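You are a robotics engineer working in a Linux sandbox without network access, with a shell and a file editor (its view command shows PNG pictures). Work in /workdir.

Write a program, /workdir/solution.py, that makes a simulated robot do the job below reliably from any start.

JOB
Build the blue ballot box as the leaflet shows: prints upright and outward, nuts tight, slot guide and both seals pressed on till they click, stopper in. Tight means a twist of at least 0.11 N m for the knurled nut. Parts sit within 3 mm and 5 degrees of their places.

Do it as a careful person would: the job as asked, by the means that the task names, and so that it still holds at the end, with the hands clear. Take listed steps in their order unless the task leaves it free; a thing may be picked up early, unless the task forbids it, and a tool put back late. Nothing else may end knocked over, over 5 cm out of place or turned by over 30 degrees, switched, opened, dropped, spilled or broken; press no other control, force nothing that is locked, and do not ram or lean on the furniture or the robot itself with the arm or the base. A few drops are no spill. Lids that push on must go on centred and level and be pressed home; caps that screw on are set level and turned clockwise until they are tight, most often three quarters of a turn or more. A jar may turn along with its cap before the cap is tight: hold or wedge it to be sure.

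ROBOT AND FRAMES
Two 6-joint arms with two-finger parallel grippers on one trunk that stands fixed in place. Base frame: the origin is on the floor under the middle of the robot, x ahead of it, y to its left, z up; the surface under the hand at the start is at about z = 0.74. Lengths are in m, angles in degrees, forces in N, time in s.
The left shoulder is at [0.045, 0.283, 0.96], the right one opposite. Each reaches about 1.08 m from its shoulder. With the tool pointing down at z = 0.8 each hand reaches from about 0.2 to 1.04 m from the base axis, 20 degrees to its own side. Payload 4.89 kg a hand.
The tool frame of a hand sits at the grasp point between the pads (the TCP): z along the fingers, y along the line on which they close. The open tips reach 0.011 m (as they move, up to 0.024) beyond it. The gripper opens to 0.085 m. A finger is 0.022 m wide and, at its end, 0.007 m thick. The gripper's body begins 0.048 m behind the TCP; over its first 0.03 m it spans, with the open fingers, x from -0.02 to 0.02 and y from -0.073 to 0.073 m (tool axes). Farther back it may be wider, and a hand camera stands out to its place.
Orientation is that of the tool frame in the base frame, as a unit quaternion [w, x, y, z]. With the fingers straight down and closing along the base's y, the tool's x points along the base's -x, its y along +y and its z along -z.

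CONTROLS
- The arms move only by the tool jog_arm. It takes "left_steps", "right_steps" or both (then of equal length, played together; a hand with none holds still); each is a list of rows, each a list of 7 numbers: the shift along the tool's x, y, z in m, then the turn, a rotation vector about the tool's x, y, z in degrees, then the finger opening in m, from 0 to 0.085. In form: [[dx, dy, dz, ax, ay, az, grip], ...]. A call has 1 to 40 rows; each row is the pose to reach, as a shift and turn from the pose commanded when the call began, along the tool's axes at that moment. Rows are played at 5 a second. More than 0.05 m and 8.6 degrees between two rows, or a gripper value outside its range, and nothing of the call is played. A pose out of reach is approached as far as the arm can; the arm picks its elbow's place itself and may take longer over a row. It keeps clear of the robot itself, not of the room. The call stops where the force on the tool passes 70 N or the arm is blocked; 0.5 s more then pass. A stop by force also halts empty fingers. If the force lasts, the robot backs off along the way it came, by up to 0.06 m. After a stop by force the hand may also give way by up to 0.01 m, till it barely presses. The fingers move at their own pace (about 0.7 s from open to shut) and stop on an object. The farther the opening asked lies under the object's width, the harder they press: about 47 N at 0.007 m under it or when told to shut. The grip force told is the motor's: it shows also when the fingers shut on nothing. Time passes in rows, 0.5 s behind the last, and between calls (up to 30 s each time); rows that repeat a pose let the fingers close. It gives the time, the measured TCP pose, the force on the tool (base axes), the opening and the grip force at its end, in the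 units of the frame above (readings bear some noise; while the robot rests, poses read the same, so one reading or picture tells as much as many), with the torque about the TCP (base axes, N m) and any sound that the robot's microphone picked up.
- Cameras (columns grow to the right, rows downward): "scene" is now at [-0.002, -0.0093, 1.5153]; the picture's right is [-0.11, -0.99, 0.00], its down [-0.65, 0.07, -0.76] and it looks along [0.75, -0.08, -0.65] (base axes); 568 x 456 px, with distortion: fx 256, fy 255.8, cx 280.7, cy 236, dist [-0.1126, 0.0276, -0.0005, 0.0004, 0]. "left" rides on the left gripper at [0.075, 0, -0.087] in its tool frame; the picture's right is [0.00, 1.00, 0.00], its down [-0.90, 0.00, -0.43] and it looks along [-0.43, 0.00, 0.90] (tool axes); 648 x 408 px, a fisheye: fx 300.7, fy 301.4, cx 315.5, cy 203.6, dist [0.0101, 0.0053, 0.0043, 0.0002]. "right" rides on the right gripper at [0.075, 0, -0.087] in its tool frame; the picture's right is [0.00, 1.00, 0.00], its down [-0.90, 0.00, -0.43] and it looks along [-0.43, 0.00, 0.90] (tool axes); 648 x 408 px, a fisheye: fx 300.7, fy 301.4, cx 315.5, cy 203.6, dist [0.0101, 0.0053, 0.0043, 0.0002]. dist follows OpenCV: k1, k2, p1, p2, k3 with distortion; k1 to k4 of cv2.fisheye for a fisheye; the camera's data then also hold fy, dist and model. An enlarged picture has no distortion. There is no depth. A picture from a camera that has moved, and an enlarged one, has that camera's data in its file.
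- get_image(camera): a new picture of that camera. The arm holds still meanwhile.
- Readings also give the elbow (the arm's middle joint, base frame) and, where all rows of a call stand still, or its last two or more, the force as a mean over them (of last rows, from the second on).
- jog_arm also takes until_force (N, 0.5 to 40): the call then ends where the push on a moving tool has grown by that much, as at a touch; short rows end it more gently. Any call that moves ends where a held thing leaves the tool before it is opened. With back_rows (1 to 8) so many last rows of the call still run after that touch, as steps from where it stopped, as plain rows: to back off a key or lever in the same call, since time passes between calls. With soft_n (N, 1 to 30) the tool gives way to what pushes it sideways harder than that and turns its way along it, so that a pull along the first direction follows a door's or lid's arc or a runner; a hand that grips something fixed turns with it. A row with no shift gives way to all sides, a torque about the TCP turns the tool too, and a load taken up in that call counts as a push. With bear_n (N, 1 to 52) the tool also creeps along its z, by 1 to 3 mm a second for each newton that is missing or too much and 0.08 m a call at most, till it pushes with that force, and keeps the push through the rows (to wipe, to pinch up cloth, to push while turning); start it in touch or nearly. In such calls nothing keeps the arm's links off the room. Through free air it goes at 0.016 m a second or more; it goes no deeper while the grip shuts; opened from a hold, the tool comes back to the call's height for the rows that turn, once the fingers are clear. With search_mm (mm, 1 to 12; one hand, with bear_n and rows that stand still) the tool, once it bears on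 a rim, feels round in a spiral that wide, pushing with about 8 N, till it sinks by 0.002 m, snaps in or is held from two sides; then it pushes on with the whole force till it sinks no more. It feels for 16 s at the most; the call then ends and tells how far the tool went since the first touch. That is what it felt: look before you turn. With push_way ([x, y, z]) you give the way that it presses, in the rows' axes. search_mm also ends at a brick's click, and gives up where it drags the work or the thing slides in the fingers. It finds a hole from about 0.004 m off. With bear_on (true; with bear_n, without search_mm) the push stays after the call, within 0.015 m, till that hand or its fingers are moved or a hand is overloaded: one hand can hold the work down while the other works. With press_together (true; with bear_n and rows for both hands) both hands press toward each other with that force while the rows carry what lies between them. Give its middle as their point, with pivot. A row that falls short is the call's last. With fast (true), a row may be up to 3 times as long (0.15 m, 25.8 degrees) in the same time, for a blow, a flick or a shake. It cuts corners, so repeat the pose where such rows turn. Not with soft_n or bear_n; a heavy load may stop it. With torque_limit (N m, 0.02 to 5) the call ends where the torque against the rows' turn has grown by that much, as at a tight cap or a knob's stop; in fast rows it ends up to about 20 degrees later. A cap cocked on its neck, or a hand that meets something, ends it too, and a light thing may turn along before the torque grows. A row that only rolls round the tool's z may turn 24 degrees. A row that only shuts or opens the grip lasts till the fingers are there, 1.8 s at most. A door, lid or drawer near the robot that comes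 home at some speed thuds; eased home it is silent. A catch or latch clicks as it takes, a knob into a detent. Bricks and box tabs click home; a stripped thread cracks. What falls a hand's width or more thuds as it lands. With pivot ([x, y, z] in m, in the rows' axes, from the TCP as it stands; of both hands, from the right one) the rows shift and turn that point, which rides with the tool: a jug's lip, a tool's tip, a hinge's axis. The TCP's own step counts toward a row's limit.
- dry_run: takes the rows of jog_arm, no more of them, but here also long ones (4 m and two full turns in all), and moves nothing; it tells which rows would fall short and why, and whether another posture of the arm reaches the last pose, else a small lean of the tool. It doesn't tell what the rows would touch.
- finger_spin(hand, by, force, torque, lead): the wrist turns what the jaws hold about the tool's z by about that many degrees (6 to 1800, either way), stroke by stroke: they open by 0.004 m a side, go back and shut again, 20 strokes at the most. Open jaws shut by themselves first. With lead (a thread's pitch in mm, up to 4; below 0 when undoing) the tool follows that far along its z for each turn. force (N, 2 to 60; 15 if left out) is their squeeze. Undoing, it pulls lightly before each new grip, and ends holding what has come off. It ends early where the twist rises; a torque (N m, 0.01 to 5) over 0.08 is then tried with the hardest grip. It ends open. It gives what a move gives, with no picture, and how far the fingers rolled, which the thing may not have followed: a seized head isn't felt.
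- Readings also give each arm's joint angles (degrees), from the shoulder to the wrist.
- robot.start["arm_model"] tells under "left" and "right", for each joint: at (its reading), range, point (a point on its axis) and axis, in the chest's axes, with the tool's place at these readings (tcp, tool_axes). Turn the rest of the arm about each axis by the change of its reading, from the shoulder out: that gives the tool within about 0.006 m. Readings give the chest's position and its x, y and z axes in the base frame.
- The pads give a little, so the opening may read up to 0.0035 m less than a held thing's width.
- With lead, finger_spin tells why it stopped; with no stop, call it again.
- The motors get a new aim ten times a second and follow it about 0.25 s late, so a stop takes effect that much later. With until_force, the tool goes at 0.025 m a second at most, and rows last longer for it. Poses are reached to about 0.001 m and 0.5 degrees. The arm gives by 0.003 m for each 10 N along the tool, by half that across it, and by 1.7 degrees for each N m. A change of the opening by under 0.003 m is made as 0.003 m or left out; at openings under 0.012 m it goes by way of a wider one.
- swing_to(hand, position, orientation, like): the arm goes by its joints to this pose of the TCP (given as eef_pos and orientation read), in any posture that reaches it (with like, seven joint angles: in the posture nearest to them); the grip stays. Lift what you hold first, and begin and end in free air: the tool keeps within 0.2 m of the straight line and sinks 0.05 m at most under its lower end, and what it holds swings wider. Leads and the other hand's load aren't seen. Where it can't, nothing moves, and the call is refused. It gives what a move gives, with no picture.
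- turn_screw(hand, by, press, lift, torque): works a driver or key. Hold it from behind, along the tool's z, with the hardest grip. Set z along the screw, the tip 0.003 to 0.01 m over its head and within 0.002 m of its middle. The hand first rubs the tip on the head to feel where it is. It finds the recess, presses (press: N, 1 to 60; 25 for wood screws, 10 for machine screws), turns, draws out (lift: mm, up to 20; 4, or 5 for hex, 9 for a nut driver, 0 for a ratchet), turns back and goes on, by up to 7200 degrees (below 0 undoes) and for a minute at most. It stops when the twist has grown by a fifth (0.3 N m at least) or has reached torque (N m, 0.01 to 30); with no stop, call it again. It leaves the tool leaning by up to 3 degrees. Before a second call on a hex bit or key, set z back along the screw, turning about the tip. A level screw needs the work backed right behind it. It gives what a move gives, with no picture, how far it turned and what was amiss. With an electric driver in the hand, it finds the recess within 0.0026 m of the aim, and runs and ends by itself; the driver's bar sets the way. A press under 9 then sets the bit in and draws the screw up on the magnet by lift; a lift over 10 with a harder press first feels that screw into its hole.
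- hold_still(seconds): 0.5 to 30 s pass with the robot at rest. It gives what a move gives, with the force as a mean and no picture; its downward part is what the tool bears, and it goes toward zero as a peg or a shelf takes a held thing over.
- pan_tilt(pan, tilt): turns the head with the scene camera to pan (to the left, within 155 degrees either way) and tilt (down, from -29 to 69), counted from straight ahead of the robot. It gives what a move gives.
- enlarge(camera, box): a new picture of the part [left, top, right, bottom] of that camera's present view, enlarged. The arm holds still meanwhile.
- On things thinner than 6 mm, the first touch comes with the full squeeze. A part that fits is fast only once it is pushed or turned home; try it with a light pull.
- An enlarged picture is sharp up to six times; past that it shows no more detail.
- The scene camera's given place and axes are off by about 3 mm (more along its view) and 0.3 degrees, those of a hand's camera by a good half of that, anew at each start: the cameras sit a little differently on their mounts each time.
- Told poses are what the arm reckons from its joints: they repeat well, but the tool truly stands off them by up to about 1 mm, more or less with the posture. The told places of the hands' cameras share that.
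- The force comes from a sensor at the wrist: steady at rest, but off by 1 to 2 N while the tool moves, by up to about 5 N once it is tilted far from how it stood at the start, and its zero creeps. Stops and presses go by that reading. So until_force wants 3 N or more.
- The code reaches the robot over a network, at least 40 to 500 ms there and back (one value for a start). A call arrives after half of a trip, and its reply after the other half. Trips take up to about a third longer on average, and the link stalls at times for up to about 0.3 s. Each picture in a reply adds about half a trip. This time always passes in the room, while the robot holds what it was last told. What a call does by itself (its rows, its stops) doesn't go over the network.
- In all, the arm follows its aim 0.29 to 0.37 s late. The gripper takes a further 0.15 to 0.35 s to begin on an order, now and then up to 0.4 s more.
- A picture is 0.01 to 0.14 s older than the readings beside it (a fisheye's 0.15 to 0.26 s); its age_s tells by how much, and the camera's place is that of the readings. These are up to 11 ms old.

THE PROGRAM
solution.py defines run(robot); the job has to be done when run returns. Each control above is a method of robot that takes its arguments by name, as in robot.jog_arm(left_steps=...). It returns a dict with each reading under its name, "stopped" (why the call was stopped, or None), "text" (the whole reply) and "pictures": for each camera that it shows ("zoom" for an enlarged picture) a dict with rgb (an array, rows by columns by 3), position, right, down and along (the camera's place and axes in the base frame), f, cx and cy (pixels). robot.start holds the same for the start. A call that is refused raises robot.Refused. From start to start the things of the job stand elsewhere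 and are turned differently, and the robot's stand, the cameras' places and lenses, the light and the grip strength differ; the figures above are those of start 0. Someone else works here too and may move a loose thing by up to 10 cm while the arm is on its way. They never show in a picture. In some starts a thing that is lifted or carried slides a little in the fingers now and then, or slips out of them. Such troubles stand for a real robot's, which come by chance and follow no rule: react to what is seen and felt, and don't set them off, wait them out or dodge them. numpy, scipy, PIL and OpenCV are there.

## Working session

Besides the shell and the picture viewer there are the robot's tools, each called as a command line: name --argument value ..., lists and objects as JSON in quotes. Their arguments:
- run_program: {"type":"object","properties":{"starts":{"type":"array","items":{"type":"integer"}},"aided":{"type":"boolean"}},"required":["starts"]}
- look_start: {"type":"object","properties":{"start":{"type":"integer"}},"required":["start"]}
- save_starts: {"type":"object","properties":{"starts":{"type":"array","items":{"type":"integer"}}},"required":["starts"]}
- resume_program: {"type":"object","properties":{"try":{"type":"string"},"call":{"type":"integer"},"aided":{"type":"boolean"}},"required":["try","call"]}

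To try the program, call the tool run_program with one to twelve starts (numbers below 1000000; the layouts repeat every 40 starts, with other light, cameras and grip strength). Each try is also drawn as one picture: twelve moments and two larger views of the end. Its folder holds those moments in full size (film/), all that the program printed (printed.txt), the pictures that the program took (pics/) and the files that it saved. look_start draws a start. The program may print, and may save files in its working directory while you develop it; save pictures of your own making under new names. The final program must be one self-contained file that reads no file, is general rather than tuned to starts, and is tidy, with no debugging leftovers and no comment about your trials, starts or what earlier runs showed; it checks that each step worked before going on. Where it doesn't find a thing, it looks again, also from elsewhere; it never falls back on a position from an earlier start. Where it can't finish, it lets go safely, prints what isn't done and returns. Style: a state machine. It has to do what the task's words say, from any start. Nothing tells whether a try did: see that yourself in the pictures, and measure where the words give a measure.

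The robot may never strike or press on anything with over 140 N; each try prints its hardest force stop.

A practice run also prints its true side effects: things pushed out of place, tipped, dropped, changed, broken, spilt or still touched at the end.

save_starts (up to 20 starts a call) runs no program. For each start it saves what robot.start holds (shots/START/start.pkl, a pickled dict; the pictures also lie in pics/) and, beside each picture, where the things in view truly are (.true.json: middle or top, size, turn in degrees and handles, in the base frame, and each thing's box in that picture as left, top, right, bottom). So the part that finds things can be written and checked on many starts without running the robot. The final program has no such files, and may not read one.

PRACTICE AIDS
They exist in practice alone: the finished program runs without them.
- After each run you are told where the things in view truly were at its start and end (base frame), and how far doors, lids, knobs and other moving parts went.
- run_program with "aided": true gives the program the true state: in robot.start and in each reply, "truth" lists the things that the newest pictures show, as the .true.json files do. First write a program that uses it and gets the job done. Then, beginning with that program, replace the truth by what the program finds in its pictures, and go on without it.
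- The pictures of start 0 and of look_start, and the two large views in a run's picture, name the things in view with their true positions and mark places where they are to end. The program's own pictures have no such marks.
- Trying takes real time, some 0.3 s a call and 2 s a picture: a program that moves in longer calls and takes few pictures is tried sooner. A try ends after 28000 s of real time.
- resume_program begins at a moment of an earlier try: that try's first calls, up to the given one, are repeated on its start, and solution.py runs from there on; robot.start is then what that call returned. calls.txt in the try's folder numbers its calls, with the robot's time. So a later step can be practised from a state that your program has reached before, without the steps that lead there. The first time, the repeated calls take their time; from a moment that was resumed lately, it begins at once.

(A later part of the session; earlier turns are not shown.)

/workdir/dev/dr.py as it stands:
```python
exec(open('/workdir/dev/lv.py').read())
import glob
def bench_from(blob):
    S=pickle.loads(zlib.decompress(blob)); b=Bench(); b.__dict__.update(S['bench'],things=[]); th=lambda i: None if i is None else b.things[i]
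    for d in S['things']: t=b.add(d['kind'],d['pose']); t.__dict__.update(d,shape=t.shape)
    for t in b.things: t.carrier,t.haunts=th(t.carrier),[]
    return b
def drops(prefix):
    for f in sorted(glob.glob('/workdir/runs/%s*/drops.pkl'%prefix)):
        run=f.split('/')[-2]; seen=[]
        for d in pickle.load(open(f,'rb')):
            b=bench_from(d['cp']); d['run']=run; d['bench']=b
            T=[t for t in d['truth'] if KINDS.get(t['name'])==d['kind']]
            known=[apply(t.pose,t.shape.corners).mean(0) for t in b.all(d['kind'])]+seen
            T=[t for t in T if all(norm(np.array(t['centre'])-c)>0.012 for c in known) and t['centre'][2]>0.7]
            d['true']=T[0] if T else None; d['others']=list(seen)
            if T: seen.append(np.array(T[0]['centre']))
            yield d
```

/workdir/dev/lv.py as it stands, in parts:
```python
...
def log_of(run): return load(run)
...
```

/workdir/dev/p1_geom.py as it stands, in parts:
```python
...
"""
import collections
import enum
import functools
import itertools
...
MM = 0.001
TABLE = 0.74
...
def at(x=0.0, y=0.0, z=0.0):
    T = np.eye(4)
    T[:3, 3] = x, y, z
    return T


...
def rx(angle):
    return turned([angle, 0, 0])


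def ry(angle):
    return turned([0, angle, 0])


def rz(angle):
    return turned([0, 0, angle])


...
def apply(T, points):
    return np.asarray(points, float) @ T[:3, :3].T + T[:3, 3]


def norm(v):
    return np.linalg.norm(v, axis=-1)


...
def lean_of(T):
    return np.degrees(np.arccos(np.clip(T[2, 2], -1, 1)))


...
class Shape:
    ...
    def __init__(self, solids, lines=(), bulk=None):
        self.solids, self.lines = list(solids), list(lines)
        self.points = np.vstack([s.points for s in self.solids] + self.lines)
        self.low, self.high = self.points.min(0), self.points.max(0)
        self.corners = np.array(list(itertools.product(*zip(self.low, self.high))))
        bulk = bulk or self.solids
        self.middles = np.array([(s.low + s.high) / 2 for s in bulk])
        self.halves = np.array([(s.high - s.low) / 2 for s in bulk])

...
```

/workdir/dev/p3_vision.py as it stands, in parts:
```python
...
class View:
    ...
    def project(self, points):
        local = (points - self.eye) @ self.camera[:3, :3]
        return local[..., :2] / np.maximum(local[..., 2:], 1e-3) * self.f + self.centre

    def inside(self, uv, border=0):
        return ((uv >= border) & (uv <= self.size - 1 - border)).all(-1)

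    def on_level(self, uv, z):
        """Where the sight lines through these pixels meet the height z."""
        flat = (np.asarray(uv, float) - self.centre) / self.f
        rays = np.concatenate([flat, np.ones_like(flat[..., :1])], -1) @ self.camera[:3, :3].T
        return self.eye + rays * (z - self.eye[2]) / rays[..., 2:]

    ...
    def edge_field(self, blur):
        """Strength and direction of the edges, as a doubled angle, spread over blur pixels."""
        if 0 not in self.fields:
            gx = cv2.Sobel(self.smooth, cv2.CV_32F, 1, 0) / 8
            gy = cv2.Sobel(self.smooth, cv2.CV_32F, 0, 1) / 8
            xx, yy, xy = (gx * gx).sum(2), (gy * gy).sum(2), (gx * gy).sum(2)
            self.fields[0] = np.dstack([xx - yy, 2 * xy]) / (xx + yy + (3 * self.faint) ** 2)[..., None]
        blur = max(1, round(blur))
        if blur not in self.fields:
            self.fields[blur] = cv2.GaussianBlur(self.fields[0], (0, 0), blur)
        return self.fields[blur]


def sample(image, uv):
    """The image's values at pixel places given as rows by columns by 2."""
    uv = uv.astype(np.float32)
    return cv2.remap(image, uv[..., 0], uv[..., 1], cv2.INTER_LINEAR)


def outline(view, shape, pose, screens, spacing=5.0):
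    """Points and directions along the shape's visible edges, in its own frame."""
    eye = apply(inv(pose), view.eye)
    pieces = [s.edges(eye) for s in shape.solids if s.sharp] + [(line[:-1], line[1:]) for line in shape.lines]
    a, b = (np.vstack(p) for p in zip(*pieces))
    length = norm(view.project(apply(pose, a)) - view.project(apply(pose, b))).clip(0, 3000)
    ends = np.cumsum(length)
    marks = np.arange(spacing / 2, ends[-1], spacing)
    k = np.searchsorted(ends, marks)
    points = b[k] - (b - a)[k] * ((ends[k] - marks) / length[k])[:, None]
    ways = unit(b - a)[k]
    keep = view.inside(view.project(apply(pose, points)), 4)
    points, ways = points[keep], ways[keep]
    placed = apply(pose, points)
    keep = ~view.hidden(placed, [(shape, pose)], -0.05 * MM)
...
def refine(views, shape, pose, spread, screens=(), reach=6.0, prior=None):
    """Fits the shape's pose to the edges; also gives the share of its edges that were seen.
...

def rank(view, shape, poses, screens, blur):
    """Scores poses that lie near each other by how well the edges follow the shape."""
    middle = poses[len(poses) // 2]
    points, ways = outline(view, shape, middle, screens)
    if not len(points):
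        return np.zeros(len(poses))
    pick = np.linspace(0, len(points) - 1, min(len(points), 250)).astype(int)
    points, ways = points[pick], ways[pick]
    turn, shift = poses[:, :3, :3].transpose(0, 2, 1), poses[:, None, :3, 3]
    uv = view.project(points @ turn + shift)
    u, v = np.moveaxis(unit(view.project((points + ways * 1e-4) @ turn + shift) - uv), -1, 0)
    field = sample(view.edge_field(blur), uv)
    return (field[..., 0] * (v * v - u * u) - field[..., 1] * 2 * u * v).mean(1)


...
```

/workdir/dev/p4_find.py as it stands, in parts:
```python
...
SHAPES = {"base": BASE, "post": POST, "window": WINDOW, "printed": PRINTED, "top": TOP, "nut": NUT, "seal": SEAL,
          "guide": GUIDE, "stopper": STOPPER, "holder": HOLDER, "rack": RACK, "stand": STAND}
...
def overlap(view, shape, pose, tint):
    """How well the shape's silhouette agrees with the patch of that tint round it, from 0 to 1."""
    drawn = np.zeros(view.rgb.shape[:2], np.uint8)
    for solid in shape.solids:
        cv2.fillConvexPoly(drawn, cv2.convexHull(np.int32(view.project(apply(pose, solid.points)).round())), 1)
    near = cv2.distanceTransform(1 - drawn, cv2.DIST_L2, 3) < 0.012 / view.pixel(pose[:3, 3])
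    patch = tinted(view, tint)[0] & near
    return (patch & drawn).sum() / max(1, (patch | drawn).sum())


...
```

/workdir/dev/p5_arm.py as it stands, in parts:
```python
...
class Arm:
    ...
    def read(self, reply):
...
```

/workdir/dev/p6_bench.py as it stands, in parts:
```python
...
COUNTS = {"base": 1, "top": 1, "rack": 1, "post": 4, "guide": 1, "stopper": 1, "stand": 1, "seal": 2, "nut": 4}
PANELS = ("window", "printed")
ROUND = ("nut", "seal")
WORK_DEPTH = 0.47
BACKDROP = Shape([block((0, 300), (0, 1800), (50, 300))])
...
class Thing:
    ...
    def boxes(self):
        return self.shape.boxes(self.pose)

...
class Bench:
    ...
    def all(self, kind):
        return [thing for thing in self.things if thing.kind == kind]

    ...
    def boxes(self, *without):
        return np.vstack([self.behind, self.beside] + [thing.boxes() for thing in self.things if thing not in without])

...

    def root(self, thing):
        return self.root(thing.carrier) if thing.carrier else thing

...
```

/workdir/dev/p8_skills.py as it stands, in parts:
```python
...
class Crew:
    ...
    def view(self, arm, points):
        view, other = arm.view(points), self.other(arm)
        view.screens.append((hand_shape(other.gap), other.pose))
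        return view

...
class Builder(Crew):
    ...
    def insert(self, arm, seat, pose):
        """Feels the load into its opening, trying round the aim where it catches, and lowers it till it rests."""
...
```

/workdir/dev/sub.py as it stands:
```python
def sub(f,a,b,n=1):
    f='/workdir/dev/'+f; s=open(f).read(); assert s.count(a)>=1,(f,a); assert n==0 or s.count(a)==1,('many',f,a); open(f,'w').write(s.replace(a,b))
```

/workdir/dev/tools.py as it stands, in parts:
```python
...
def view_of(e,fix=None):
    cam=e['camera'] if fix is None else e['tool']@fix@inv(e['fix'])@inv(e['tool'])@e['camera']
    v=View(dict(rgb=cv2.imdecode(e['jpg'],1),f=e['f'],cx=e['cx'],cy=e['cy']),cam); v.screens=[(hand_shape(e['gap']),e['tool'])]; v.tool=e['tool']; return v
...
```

View /tmp/m.png

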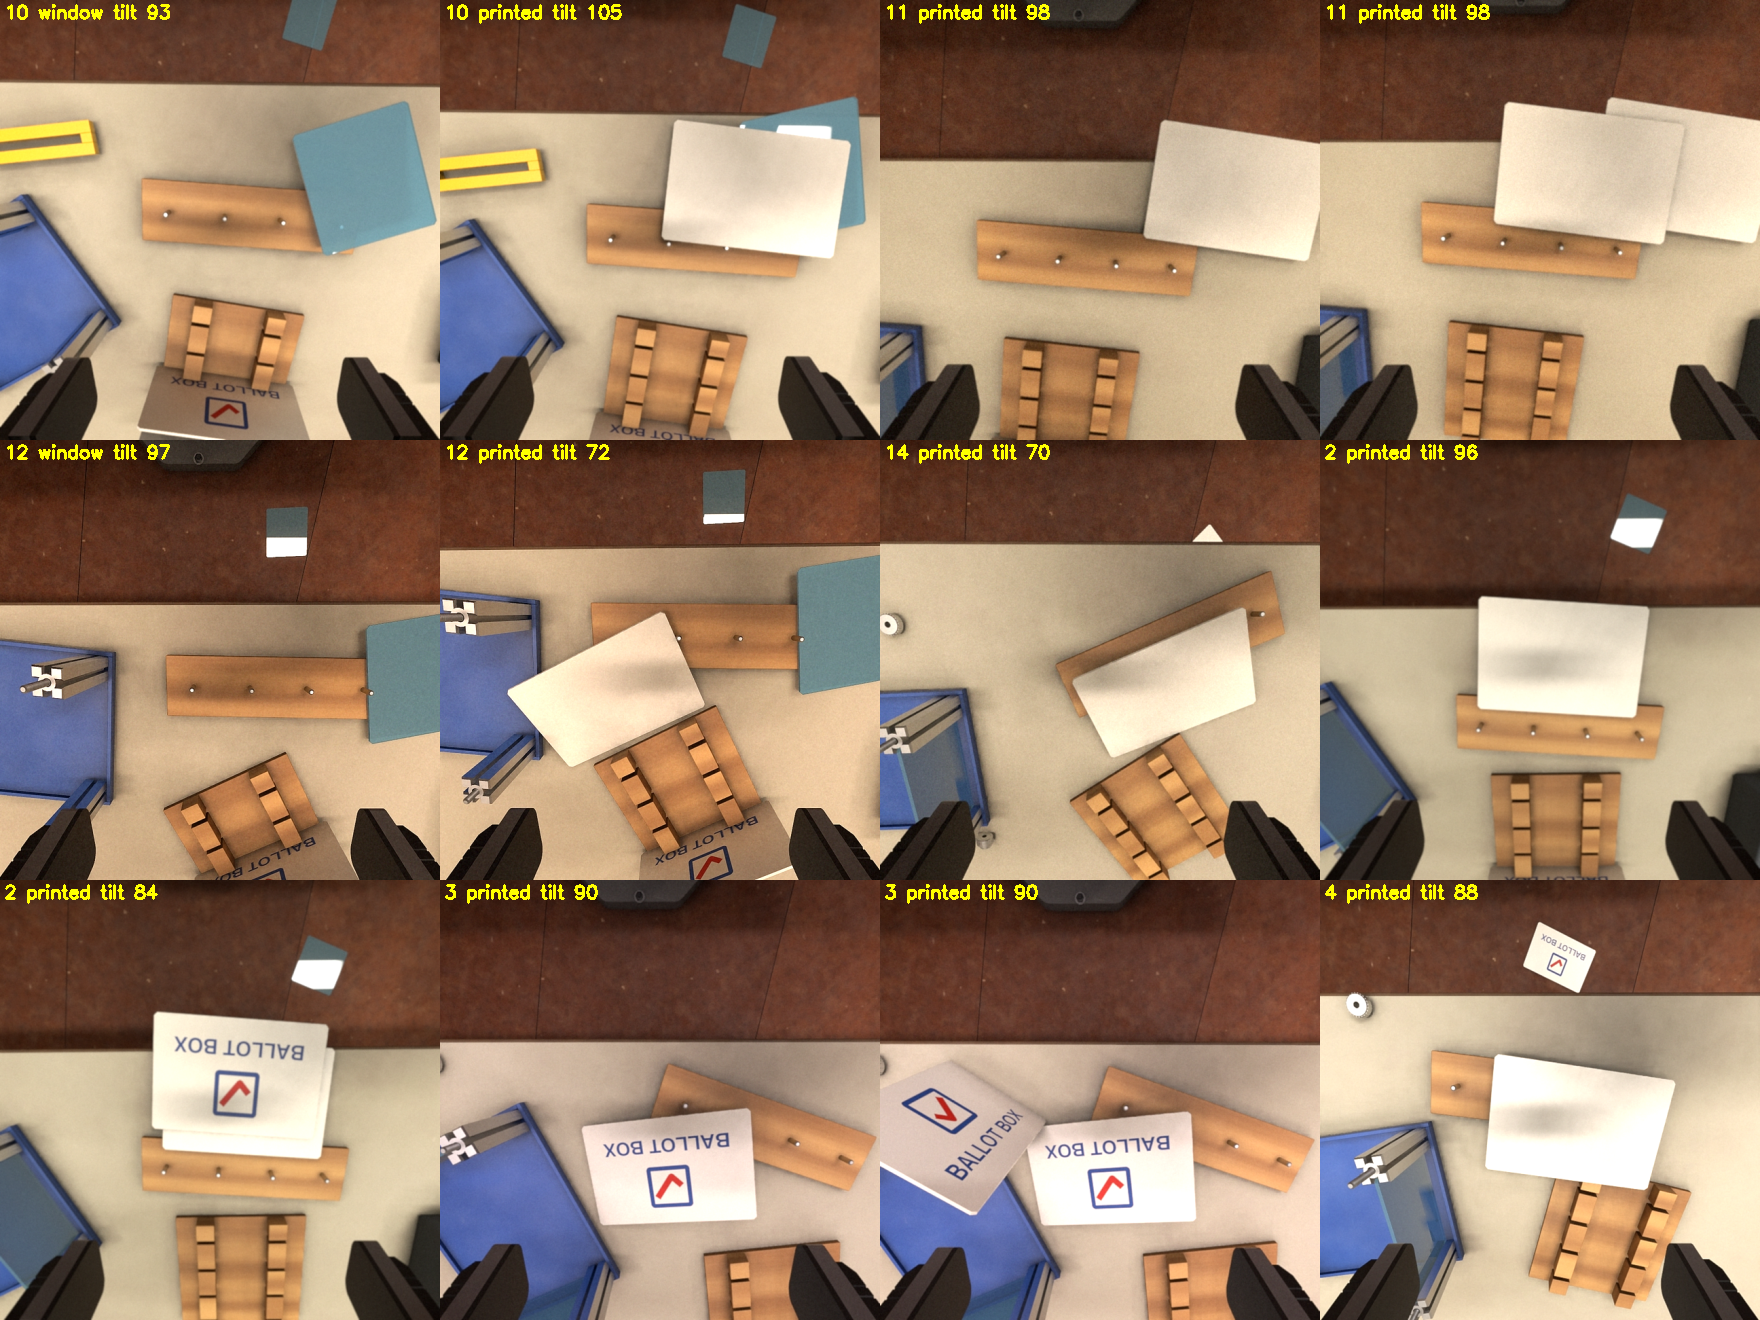

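```bash
cd /workdir; export OMP_NUM_THREADS=1; mkdir -p bak/c6; cp dev/p[0-9]_*.py bak/c6/; python3 - <<'E'
exec(open('/workdir/dev/sub.py').read())
sub('p1_geom.py',"import collections\n","import collections\nimport copy\n")
sub('p3_vision.py','''        return self.fields[blur]

''','''        return self.fields[blur]

    def unexplained(self, supports, others):
        """A copy without the edges of the supports, and without all that shows of the others."""
        lines, bodies = np.zeros((2, *self.rgb.shape[:2]), np.uint8)
        for shape, pose in supports:
            u, v = np.int32(self.project(apply(pose, outline(self, shape, pose, supports + others, 2.0)[0]))).T
            lines[v, u] = 1
        for shape, pose in others + self.screens:
            bodies |= self.silhouette(shape, pose)
        blank = copy.copy(self)
        known = cv2.distanceTransform(1 - (lines | bodies), cv2.DIST_L2, 3) < 5
        blank.screens, blank.fields = [], {0: self.edge_field(1) * ~known[..., None]}
        return blank

    def silhouette(self, shape, pose):
        drawn = np.zeros(self.rgb.shape[:2], np.uint8)
        for solid in shape.solids:
            uv = self.project(apply(pose, solid.points)).clip(-3e4, 3e4)
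            cv2.fillConvexPoly(drawn, cv2.convexHull(np.int32(uv.round())), 1)
        return drawn

''')
sub('p3_vision.py','''def rank(view, shape, poses, screens, blur):
    """Scores poses that lie near each other by how well the edges follow the shape."""
    middle = poses[len(poses) // 2]
    points, ways = outline(view, shape, middle, screens)
    if not len(points):
        return np.zeros(len(poses))
    pick = np.linspace(0, len(points) - 1, min(len(points), 250)).astype(int)
''','''def rank(view, shape, poses, screens, blur, count=250):
    """Scores poses that are much like the middle one by how well the edges follow the shape at so many points."""
    points, ways = outline(view, shape, poses[len(poses) // 2], screens)
    if not len(points):
        return np.zeros(len(poses))
    pick = np.linspace(0, len(points) - 1, min(len(points), count)).astype(int)
''')
sub('p4_find.py','''    drawn = np.zeros(view.rgb.shape[:2], np.uint8)
    for solid in shape.solids:
        cv2.fillConvexPoly(drawn, cv2.convexHull(np.int32(view.project(apply(pose, solid.points)).round())), 1)
''','''    drawn = view.silhouette(shape, pose)
''')
open('/workdir/dev/p4_find.py','a').write('''

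# ---------------------------------------------------------------- finding what has fallen

ROUND = ("nut", "seal")
PANELS = ("window", "printed")
LEANING = [rx(90), rx(70), rx(45), rx(15), rx(90) @ rz(90) @ rx(-20)]
ATTITUDES = {"post": [ry(0), ry(90)], "nut": [ry(0), ry(59), ry(90), ry(180)], "seal": [ry(0), ry(90), ry(180)],
             "guide": [rx(0), rx(47), rx(90), rx(180), ry(90)], "stopper": [rx(0), rx(61), rx(102), rx(180)],
             "top": [rx(0), rx(20), rx(45)], "window": LEANING, "printed": LEANING}


def resting(shape, attitude):
    """The pose in which the shape rests in that attitude, with its middle over the origin."""
    return at(*-apply(attitude, shape.middle)[:2], -apply(attitude, shape.points)[:, 2].min()) @ attitude


def spread_of(kind, pose, shift, rise, turn, tilt):
    """A spread along and about a thing's axes, from those in the level and out of it (mm and degrees)."""
    steep = np.abs(pose[2, :3])
    flat = np.sqrt(np.maximum(0, 1 - steep ** 2))
    turns = np.hypot(steep * turn, flat * tilt) * [1, 1, 0.001 if kind in ROUND else 1]
    return np.concatenate([np.hypot(flat * shift, steep * rise) * MM, turns])


def sweep(view, kind, ground, count=3):
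    """The likeliest poses of such a thing, in each attitude at each of the best few places, and their pitch in pixels."""
    shape = SHAPES[kind]
    size = norm(shape.high - shape.low)
    pitch = np.clip(size / 25, 2 * MM, 7 * MM)
    middle = view.on_level(view.size / 2, TABLE)
    line = np.arange(-0.22, 0.22, pitch)
    places = ground(middle[:2] + np.stack(np.meshgrid(line, line), -1).reshape(-1, 2))
    pixel = view.pixel(middle)
    busy = cv2.blur(norm(view.edge_field(1)), (int(size / pixel),) * 2)
    places = places[view.inside(view.project(places))]
    places = places[busy[tuple(np.int32(view.project(places))[:, ::-1].T)] > 0.6 * pixel / size]
    if not len(places):
        return [], 0.0
    places = np.insert(places, len(places) // 2, middle, 0)
    tables = []
    for attitude in ATTITUDES[kind]:
        plumb = abs(attitude[2, 2]) > 0.99
        period = 1 if plumb and kind in ROUND else 180 if plumb or np.abs(attitude[2, :2]).max() > 0.99 else 360
        poses = [rz(yaw) @ resting(shape, attitude) for yaw in np.arange(0, period, np.degrees(2 * pitch / size))]
        shifts = np.zeros((len(places), 4, 4))
        shifts[:, :3, 3] = places
        tables.append((poses, np.array([rank(view, shape, T + shifts, (), pitch / pixel / 2, 70) for T in poses])))
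    best, guesses = np.max([scores.max(0) for _, scores in tables], 0), []
    while len(guesses) < count * len(tables) and best.max() > 0:
        near = norm(places - places[best.argmax()]) < max(0.012, size / 5)
        for poses, scores in tables:
            turn, place = np.unravel_index(np.where(near, scores, -1).argmax(), scores.shape)
            guesses.append(at(*places[place]) @ poses[turn])
        best[near] = 0
    return guesses, pitch / pixel


def fallen(kind, views, supports, others, ground):
    """The pose and share of the best fit of such a thing, however it lies, to edges that known things don't explain."""
    shape, screens = SHAPES[kind], supports + others

    def fit(pose, reach):
        snug, loose = spread_of(kind, pose, 3, 0.4, 6, 0.15), spread_of(kind, pose, 4, 12, 6, 10)
        seated = refine(views, shape, pose, snug, screens, reach)
        propped = refine(views, shape, refine(views[:1], shape, pose, loose, screens, 1.5 * reach)[0], loose, screens, reach, pose)
        return max(seated, (propped[0], propped[1] - 0.06), key=lambda fit: fit[1])

    guesses, pitch = sweep(views[0].unexplained(supports, others), kind, ground)
    if not guesses:
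        return None, 0.0
    best = max((fit(pose, 1.2 * pitch) for pose in guesses), key=lambda fit: fit[1])
    twins = [best[0] @ at(*shape.middle) @ flip @ at(*-shape.middle) for flip in (rx(0), rx(180), ry(180))]
    return max([best] + [fit(pose, 0.6 * pitch) for pose in twins], key=lambda fit: fit[1])
''')
sub('p1_geom.py','''        self.corners = np''','''        self.middle = (self.low + self.high) / 2
        self.corners = np''')
sub('p6_bench.py','''PANELS = ("window", "printed")
ROUND = ("nut", "seal")
''','''SUPPORTS = ("base", "top", "holder", "rack")
''')
sub('p6_bench.py','''    def root(self, thing):''','''    def ground(self, spots):
        """The points over these spots on which a falling thing would land, leaving out those off the table."""
        spots = spots[(spots[:, 0] > self.edge - 0.01) & (spots[:, 0] < self.edge + WORK_DEPTH + 0.08)]
        points = np.column_stack([spots, np.full(len(spots), TABLE)])
        for thing in self.things:
            if thing.kind in SUPPORTS:
                slab = thing.boxes()[0]
                over = (np.abs((points - slab[:3]) @ slab[6:12].reshape(2, 3).T) < slab[3:5]).all(1)
                points[over, 2] = np.maximum(points[over, 2], slab[2] + slab[5])
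        return points

    def find_fallen(self, kind, views):
        """The pose and share of a thing that isn't known yet, however it lies."""
        supports = [thing for thing in self.things if thing.kind in SUPPORTS]
        return fallen(kind, views, [(thing.shape, thing.pose) for thing in supports], self.screens(*supports), self.ground)

    def root(self, thing):''')
E
cat dev/tools.py | head -30; cat > dev/evalfall.py <<'E'
exec(open('/workdir/dev/dr.py').read())
import time
prefix,kinds,part=sys.argv[1],sys.argv[2].split(','),int(sys.argv[3]) if len(sys.argv)>3 else -1
for i,d in enumerate(d for d in drops(prefix) if d['kind'] in kinds):
    if part>=0 and i%2!=part: continue
    t=d['true']; views=[view_of(log_of(d['run'])[k]) for k in d['views']]; t0=time.process_time()
    if not views: continue
    P,sh=d['bench'].find_fallen(d['kind'],views[:int(os.environ.get('NV',2))])
    c=apply(P,SHAPES[d['kind']].middle) if P is not None else np.zeros(3)
    old=any(norm(c-o)<0.01 for o in d['others'])
    print(d['run'][9:],d['kind'],'v',d['views'][0],'share %.2f'%sh,'lean %.0f'%(lean_of(P) if P is not None else -1),'true',(t['tilt'],np.round((c-t['centre'])*1000).astype(int).tolist()) if t else None,'OLD' if old else '', 'cpu %.0f'%(time.process_time()-t0),flush=True)
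E
sed -i '1a import os' dev/evalfall.py; dev/build.sh; (python3 dev/evalfall.py 025 window,printed,post 0 > /tmp/a.txt 2>&1 & python3 dev/evalfall.py 025 window,printed,post 1 > /tmp/b.txt 2>&1; wait); cat /tmp/a.txt /tmp/b.txt | sort -k2,2 -s
```

```text
import pickle,sys,numpy as np,cv2,time
np.set_printoptions(precision=4,suppress=True,linewidth=200)
import glob
for f in sorted(glob.glob('/workdir/dev/p[0-9]_*.py')): exec(compile(open(f).read(),f,'exec'))
def load(run,name='log.pkl'): return pickle.load(open(glob.glob(f'/workdir/runs/{run}*/{name}')[0],'rb'))
def told(p):
    T=np.eye(4); R=np.stack([p['right'],p['down'],p['along']],1); u,s,v=np.linalg.svd(R); T[:3,:3]=u@v; T[:3,3]=p['position']; return T
def draw(view,items,gain=1.4,scale=1,crop=None,pad=25):
    im=np.clip(view.rgb[...,::-1]*gain,0,255).astype(np.uint8)
    uvs=[view.project(apply(T,outline(view,s,T,[(a,b) for a,b in items if b is not T],spacing=6.0/scale)[0])) for s,T in items]
    o=np.zeros(2)
    if crop and len(np.vstack(uvs)):
        a=np.vstack(uvs); o=np.maximum(a.min(0)-pad,0).astype(int); h=(a.max(0)+pad).astype(int); im=im[o[1]:h[1],o[0]:h[0]]
    im=cv2.resize(im,None,fx=scale,fy=scale,interpolation=cv2.INTER_CUBIC)
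    for uv in uvs:
        for u,v in (uv-o+0.5)*scale-0.5: cv2.circle(im,(int(u*16),int(v*16)),12,(0,255,0),-1,cv2.LINE_AA,4)
    return im
def show(T): return '%.4f %.4f %.4f yaw %.2f lean %.2f'%(*T[:3,3],yaw_of(T),lean_of(T))
sys.path.insert(0,'/workdir/dev')
from mont import mont
from kin import things
def view_of(e,fix=None):
    cam=e['camera'] if fix is None else e['tool']@fix@inv(e['fix'])@inv(e['tool'])@e['camera']
    v=View(dict(rgb=cv2.imdecode(e['jpg'],1),f=e['f'],cx=e['cx'],cy=e['cy']),cam); v.screens=[(hand_shape(e['gap']),e['tool'])]; v.tool=e['tool']; return v
def truth(s,name):
    return [at(t['centre'][0],t['centre'][1],t['foot_top_z'][0])@rz(t['yaw']) for t in things(s) if name in t['name']]
def fit_dims(views,make,q0,pose,spread,reach=(6,5,3,2),qs=2.0,screens=()):
    from scipy.optimize import least_squares
    from scipy.spatial import cKDTree
    names=list(q0); q=np.array([q0[k] for k in names],float); spread=np.array(spread,float)
1 post v 17 share 0.65 lean 89 true (0, [34, -263, -40])  cpu 8
1 post v 25 share 0.50 lean 90 true (96, [-111, -465, -6])  cpu 8
5 post v 17 share 0.89 lean 90 true (0, [81, -28, -49]) OLD cpu 8
6 post v 23 share 0.57 lean 90 true (0, [13, 120, -44])  cpu 7
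6 post v 31 share 0.74 lean 0 true (0, [-1, 0, 0])  cpu 7
1 post v 21 share 0.72 lean 0 true (0, [-86, -174, -10])  cpu 9
5 post v 13 share 0.82 lean 89 true (90, [-1, -1, -1])  cpu 8
5 post v 21 share 0.79 lean 90 true (0, [68, 30, -48]) OLD cpu 8
6 post v 27 share 0.59 lean 87 true (0, [-3, 64, -48])  cpu 7
11 printed v 46 share 0.64 lean 93 true (98, [236, -98, 5])  cpu 12
12 printed v 41 share 0.77 lean 107 true None  cpu 11
13 printed v 42 share 0.67 lean 90 true None  cpu 12
14 printed v 71 share 0.69 lean 97 true None  cpu 12
2 printed v 48 share 0.89 lean 84 true (84, [0, 1, -1])  cpu 11
3 printed v 49 share 0.50 lean 90 true (90, [-20, 188, 12])  cpu 12
4 printed v 53 share 0.58 lean 162 true (88, [51, -125, 19])  cpu 13
9 printed v 44 share 0.72 lean 108 true (71, [-1, 0, 0])  cpu 12
10 printed v 40 share 0.60 lean 166 true (105, [70, -54, 43])  cpu 13
11 printed v 42 share 0.69 lean 90 true (98, [26, -168, -5])  cpu 11
12 printed v 37 share 0.72 lean 70 true (72, [0, 0, 3])  cpu 14
13 printed v 46 share 0.62 lean 90 true None  cpu 12
14 printed v 75 share 0.66 lean 90 true (70, [81, -257, -8])  cpu 13
2 printed v 44 share 0.92 lean 84 true (96, [0, 1, 0])  cpu 12
3 printed v 45 share 0.78 lean 159 true (90, [7, -84, 52])  cpu 12
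4 printed v 49 share 0.62 lean 110 true None  cpu 12
9 printed v 48 share 0.66 lean 78 true (3, [27, 19, -51])  cpu 14
10 window v 36 share 0.56 lean 90 true (93, [80, -106, -21])  cpu 15
11 window v 38 share 0.68 lean 90 true None  cpu 13
12 window v 33 share 0.71 lean 15 true (97, [23, -293, 46])  cpu 13
2 window v 40 share 0.54 lean 90 true None  cpu 12
10 window v 32 share 0.48 lean 110 true None  cpu 14
12 window v 29 share 0.69 lean 140 true None  cpu 13
13 window v 38 share 0.65 lean 15 true None  cpu 11
9 window v 40 share 0.62 lean 16 true None  cpu 12
```

```bash
cd /workdir; ls; ls dev bak; wc -l dev/p*.py; cat dev/p1_geom.py dev/p2_shapes.py
```

```text
bak
dev
pics
runs
shots
solution.py
start0
tmp
bak:
c3
c4
c5
c6
dev_0350
dev_0540

dev:
build.sh
debug.py
debug_old.py
dr.py
drops.py
e1.py
e10.py
e11.py
e12.py
e2.py
e3.py
e4.py
e5.py
e6.py
e7.py
e8.py
e9.py
evalfall.py
exp_drop.py
fake.py
fakeall.sh
kin.py
layouts.py
lib0.py
lv.py
meas.py
mont.py
p1_geom.py
p2_shapes.py
p3_vision.py
p4_find.py
p5_arm.py
p6_bench.py
p7_plan.py
p8_skills.py
p9_job.py
probes.py
refit.py
resume.sh
shifts.py
sub.py
tools.py
tr.sh
tx.py
why.py
  214 dev/p1_geom.py
   79 dev/p2_shapes.py
  227 dev/p3_vision.py
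  209 dev/p4_find.py
  246 dev/p5_arm.py
  248 dev/p6_bench.py
  158 dev/p7_plan.py
  421 dev/p8_skills.py
  130 dev/p9_job.py
   10 dev/probes.py
 1942 total
"""Builds the blue ballot box with two arms and their hand cameras.

The right hand fits every part. The left hand fetches the panels and passes them over.
Parts are found by colour or shape, then measured by fitting their edges in enlarged pictures.
Poses are 4 x 4 matrices in the base frame; lengths are in m, angles in degrees.
"""
import collections
import copy
import enum
import functools
import itertools

import cv2
import numpy as np
from scipy.spatial import ConvexHull
from scipy.spatial.transform import Rotation

# ---------------------------------------------------------------- poses

MM = 0.001
TABLE = 0.74
UP = np.array([0.0, 0.0, 1.0])


def at(x=0.0, y=0.0, z=0.0):
    T = np.eye(4)
    T[:3, 3] = x, y, z
    return T


def turned(rotvec):
    T = np.eye(4)
    T[:3, :3] = cv2.Rodrigues(np.radians(np.asarray(rotvec, float)))[0]
    return T


def rx(angle):
    return turned([angle, 0, 0])


def ry(angle):
    return turned([0, angle, 0])


def rz(angle):
    return turned([0, 0, angle])


def inv(T):
    out = np.eye(4)
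    out[:3, :3] = T[:3, :3].T
    out[:3, 3] = -T[:3, :3].T @ T[:3, 3]
    return out


def apply(T, points):
    return np.asarray(points, float) @ T[:3, :3].T + T[:3, 3]


def norm(v):
    return np.linalg.norm(v, axis=-1)


def unit(v):
    return v / np.maximum(norm(v), 1e-12)[..., None]


def rotvec_of(T):
    return Rotation.from_matrix(T[:3, :3]).as_rotvec(degrees=True)


def nudge(step):
    """The pose made of a shift (first three numbers) and a rotation vector (last three)."""
    return at(*step[:3]) @ turned(step[3:])


def site(x=0.0, y=0.0, z=0.0, turn=0.0):
    """A pose from a place in mm and a turn about z."""
    return at(x * MM, y * MM, z * MM) @ rz(turn)


def yaw_of(T):
    return np.degrees(np.arctan2(T[1, 0], T[0, 0]))


def lean_of(T):
    return np.degrees(np.arccos(np.clip(T[2, 2], -1, 1)))


def levelled(T, z):
    """The pose set upright at that height."""
    return at(*T[:2, 3], z) @ rz(yaw_of(T))


def angle_between(A, B):
    return norm(rotvec_of(inv(A) @ B))


def apart(A, B):
    return norm(A[:3, 3] - B[:3, 3])


def wrap(angle, period=360.0):
    return (angle + period / 2) % period - period / 2


DOWN = ry(180)


def pointing(yaw, tilt=0.0):
    """A tool that points down, then swung by tilt away from its camera's side."""
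    return rz(yaw) @ ry(-tilt) @ DOWN


# ---------------------------------------------------------------- solids

class Solid:
    """A convex body: its faces hide things, and its edges, if sharp, can be measured in pictures."""

    def __init__(self, points, sharp=True):
        self.points, self.sharp = np.asarray(points, float), sharp
        hull = ConvexHull(self.points)
        normals = hull.equations[:, :3]
        edges = [(*np.delete(hull.simplices[i], k), i, j)
                 for i, near in enumerate(hull.neighbors) for k, j in enumerate(near)
                 if j > i and normals[i] @ normals[j] < 1 - 1e-7]
        a, b, i, j = np.array(edges).T
        self.a, self.b, self.n1, self.n2 = self.points[a], self.points[b], normals[i], normals[j]
        self.planes = np.unique(np.round(hull.equations, 7), axis=0)
        self.low, self.high = self.points.min(0), self.points.max(0)

    def edges(self, eye):
        """The ends of the outline's edges and the sharp creases seen from eye."""
        f1 = ((eye - self.a) * self.n1).sum(1) > 0
        f2 = ((eye - self.a) * self.n2).sum(1) > 0
        seen = (f1 != f2) | (f1 & f2 & ((self.n1 * self.n2).sum(1) < 0.8))
        return self.a[seen], self.b[seen]

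    def hides(self, points, eye, grow):
        """Which sight lines from points to eye pass through the body grown by that much."""
        start = points @ self.planes[:, :3].T + self.planes[:, 3] - grow
        end = self.planes[:, :3] @ eye + self.planes[:, 3] - grow
        rise = end - start
        cross = -start / np.where(np.abs(rise) < 1e-12, 1e-12, rise)
        enter = np.where(rise < 0, cross, 0).max(1).clip(0)
        leave = np.where(rise >= 0, cross, 1).min(1).clip(None, 1)
        return enter < leave


def block(x, y, z, sharp=True):
    """A box from ranges in mm; a single number means plus and minus that."""
    spans = [s if isinstance(s, tuple) else (-s, s) for s in (x, y, z)]
    return Solid(np.array(list(itertools.product(*spans))) * MM, sharp)


def circle(radius, z, x=0.0, y=0.0, sides=32):
    a = np.linspace(0, 2 * np.pi, sides + 1)
    return np.stack([x + radius * np.cos(a), y + radius * np.sin(a), np.full_like(a, z)], 1) * MM


def lathe(profile, x=0.0, y=0.0, sides=32):
    """A round body from (radius, height) pairs in mm."""
    return Solid(np.vstack([circle(r, z, x, y, sides)[1:] for r, z in profile]))


def rectangle(x, y, z):
    (x0, x1), (y0, y1) = [s if isinstance(s, tuple) else (-s, s) for s in (x, y)]
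    return np.array([[x0, y0, z], [x1, y0, z], [x1, y1, z], [x0, y1, z], [x0, y0, z]]) * MM


class Shape:
    """A part's model: solids, and further lines that show on it, such as the rims of holes."""

    def __init__(self, solids, lines=(), bulk=None):
        self.solids, self.lines = list(solids), list(lines)
        self.points = np.vstack([s.points for s in self.solids] + self.lines)
        self.low, self.high = self.points.min(0), self.points.max(0)
        self.middle = (self.low + self.high) / 2
        self.corners = np.array(list(itertools.product(*zip(self.low, self.high))))
        bulk = bulk or self.solids
        self.middles = np.array([(s.low + s.high) / 2 for s in bulk])
        self.halves = np.array([(s.high - s.low) / 2 for s in bulk])

    def moved(self, T):
        return Shape([Solid(apply(T, s.points), s.sharp) for s in self.solids], [apply(T, line) for line in self.lines])

    def boxes(self, pose):
        """Its bulk as rows of middle, half sizes and axes."""
        axes = np.tile(pose[:3, :3].T.ravel(), (len(self.middles), 1))
        return np.hstack([apply(pose, self.middles), self.halves, axes])


def extents(boxes):
    """How far boxes reach from their middles along the base frame's axes."""
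    return np.abs(boxes[:, 6:].reshape(-1, 3, 3) * boxes[:, 3:6, None]).sum(1)


def clearance(first, second):
    """The gap between two sets of boxes, capped at 5 cm; negative where they overlap."""
    if not len(first) or not len(second):
        return 0.05
    spread = np.abs(first[:, None, :3] - second[None, :, :3]) - extents(first)[:, None] - extents(second)[None]
    i, j = np.nonzero(spread.max(2) < 0.05)
    if not len(i):
        return 0.05
    a, b = first[i], second[j]
    A, B = a[:, 6:].reshape(-1, 3, 3), b[:, 6:].reshape(-1, 3, 3)
    crosses = np.cross(A[:, :, None], B[:, None]).reshape(-1, 9, 3)
    crosses = np.where(norm(crosses)[..., None] > 1e-3, unit(crosses), A[:, :1])
    axes = np.concatenate([A, B, crosses], 1)
    gaps = (np.abs(axes @ (b[:, :3] - a[:, :3])[..., None])
            - np.abs(axes @ A.transpose(0, 2, 1)) @ a[:, 3:6, None]
            - np.abs(axes @ B.transpose(0, 2, 1)) @ b[:, 3:6, None])
    return float(min(0.05, gaps.max(1).min()))


# ---------------------------------------------------------------- the parts, in mm from their feet

FLOOR, RIM, POST_HIGH, PANEL_HIGH, PLATE, SLOT_Y = 10.0, 16.0, 110.0, 109.0, 4.0, -32.0
SIGNS = [(1, 1), (-1, 1), (-1, -1), (1, -1)]
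CORNERS = [(90 * i, 65 * j) for i, j in SIGNS]
ROD_TIPS = [152.4, 137.5, 152.4, 137.5]


def rod(corner, foot):
    tip = ROD_TIPS[corner]
    return lathe([(2.5, foot), (2.5, tip - 1.4), (1.5, tip)], *CORNERS[corner], sides=16)


def post_block(i, j):
    rings = [(2.15, 11, 0), (2.15, 11, POST_HIGH - 2), (3.35, 10, POST_HIGH)]
    return Solid(np.vstack([rectangle((a * i, b * i), (a * j, b * j), z) for a, b, z in rings]))


def panel(half):
    rim = [(half - 2.6, 0), (half, 2.6), (half, PANEL_HIGH - 2.6), (half - 2.6, PANEL_HIGH)]
    return Shape([Solid(np.array([(i * x, y, z) for x, z in rim for i in (-1, 1) for y in (-1.5, 1.5)]) * MM)])


def handle():
    bar = apply(at(0, 14 * MM, 34.8 * MM) @ ry(90), lathe([(4.5, -32), (4.5, 32)], sides=16).points)
    return [Solid(bar)] + [lathe([(4.5, PLATE), (4.5, 30)], x, 14, sides=16) for x in (-40, 40)]


RODS = [rod(k, RIM) for k in range(4)]
WALLS = [wall for s in (-1, 1) for wall in (block((101.7 * s, 105.6 * s), 80.6, (0, RIM)),
                                            block(105.6, (76.7 * s, 80.6 * s), (0, RIM)))]
BASE = Shape([block(105.6, 80.6, (0, RIM))] + RODS, [rectangle(101.7, 76.7, RIM)],
             [block(105.6, 80.6, (0, FLOOR))] + WALLS + RODS)
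FINISHED = Shape([block(105.6, 80.6, (0, 162))])
POST = Shape([post_block(i, j) for i, j in SIGNS] + [lathe([(6, 0), (6, POST_HIGH)])],
             [circle(3, POST_HIGH)], [block(11, 11, (0, POST_HIGH))])
WINDOW, PRINTED = panel(58), panel(83)
TOP = Shape([block(105.5, 80.5, (0, PLATE))] + handle(),
            [circle(3.15, PLATE, x, y) for x, y in CORNERS] + [rectangle(51.2, (SLOT_Y - 8, SLOT_Y + 8), PLATE)],
            [block(105.5, 80.5, (0, PLATE)), block(45, (9, 19), (PLATE, 39.5))])
NUT = Shape([lathe([(9.75, 4.45), (9.75, 13.3), (9.05, 14.05)]), lathe([(7.05, 0), (7.05, 4.45)])],
            [circle(2.85, 14.05)])
SEAL = Shape([lathe([(8, 0), (8, 15.05), (6, 17.1)])])
GUIDE = Shape([block(55, 14, (7, 19)), block(50.3, 7.4, (0, 7))], [rectangle(45, 4, 19)])
STOPPER = Shape([block(50, 9, (10, 13.2)), block(16.8, 5.8, (13.2, 28), sharp=False), block(44.2, 3.5, (0, 10))])
HOLDER = Shape([block(110, 25, (0, 10))], bulk=[block(110, 25, (0, 10)), block(87, 3, (10, 42))])
RACK = Shape([block(75, 75, (0, 8)), block((30, 50), 75, (8, 29)), block((-50, -30), 75, (8, 29))])
STAND = Shape([block(55, 20, (0, 5)), block(54, 12, (5, 17))], [rectangle(46, 4.3, 17)])


def finger_tip(gap):
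    """How far the tips reach beyond the grasp point at that opening."""
    return -0.0323 + np.sqrt(0.05715 ** 2 - (gap / 2 - 0.005) ** 2)


def pad_outlines(gap):
    """The edges of both pads that stand out against the table in the hand's own picture."""
    y, z = gap / 2 / MM, finger_tip(gap) / MM
    ends = [[(-10.7, y, z - 34), (-10.7, y, z - 4)], [(-7, y, z), (7, y, z)],
            [(11.3, y + 1, z - 1.15), (11.3, y + 5.5, z - 1.15)], [(11.3, y + 6.4, z - 4), (11.3, y + 6.4, z - 11)]]
    return [np.array(line) * [MM, s * MM, MM] for line in ends for s in (-1, 1)]


@functools.lru_cache(None)
def hand_at(opening):
    """The hand at that opening in mm; its first four boxes are the fingers."""
    y, z = opening / 2, finger_tip(opening * MM) / MM
    pairs = [(11, y, y + 6.5, z - 38, z), (8, y + 6, y + 14, z - 43, z - 4.5),
             (16, y + 1, y + 33, z - 58, z - 41), (20, 4 + y / 2, max(67, y + 33), -95, z - 56)]
    seen = [block(x, (s * inner, s * outer), (back, front)) for x, inner, outer, back, front in pairs for s in (-1, 1)]
    seen += [block(20, 42, (-100, -47))]
    behind = [block(38, 38, (-290, -100)), block((30, 98), 17, (-118, -80)), block((-56, -30), 17, (-120, -82))]
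    return Shape(seen, bulk=seen + behind)


def hand_shape(gap):
    return hand_at(round(gap / MM))
```

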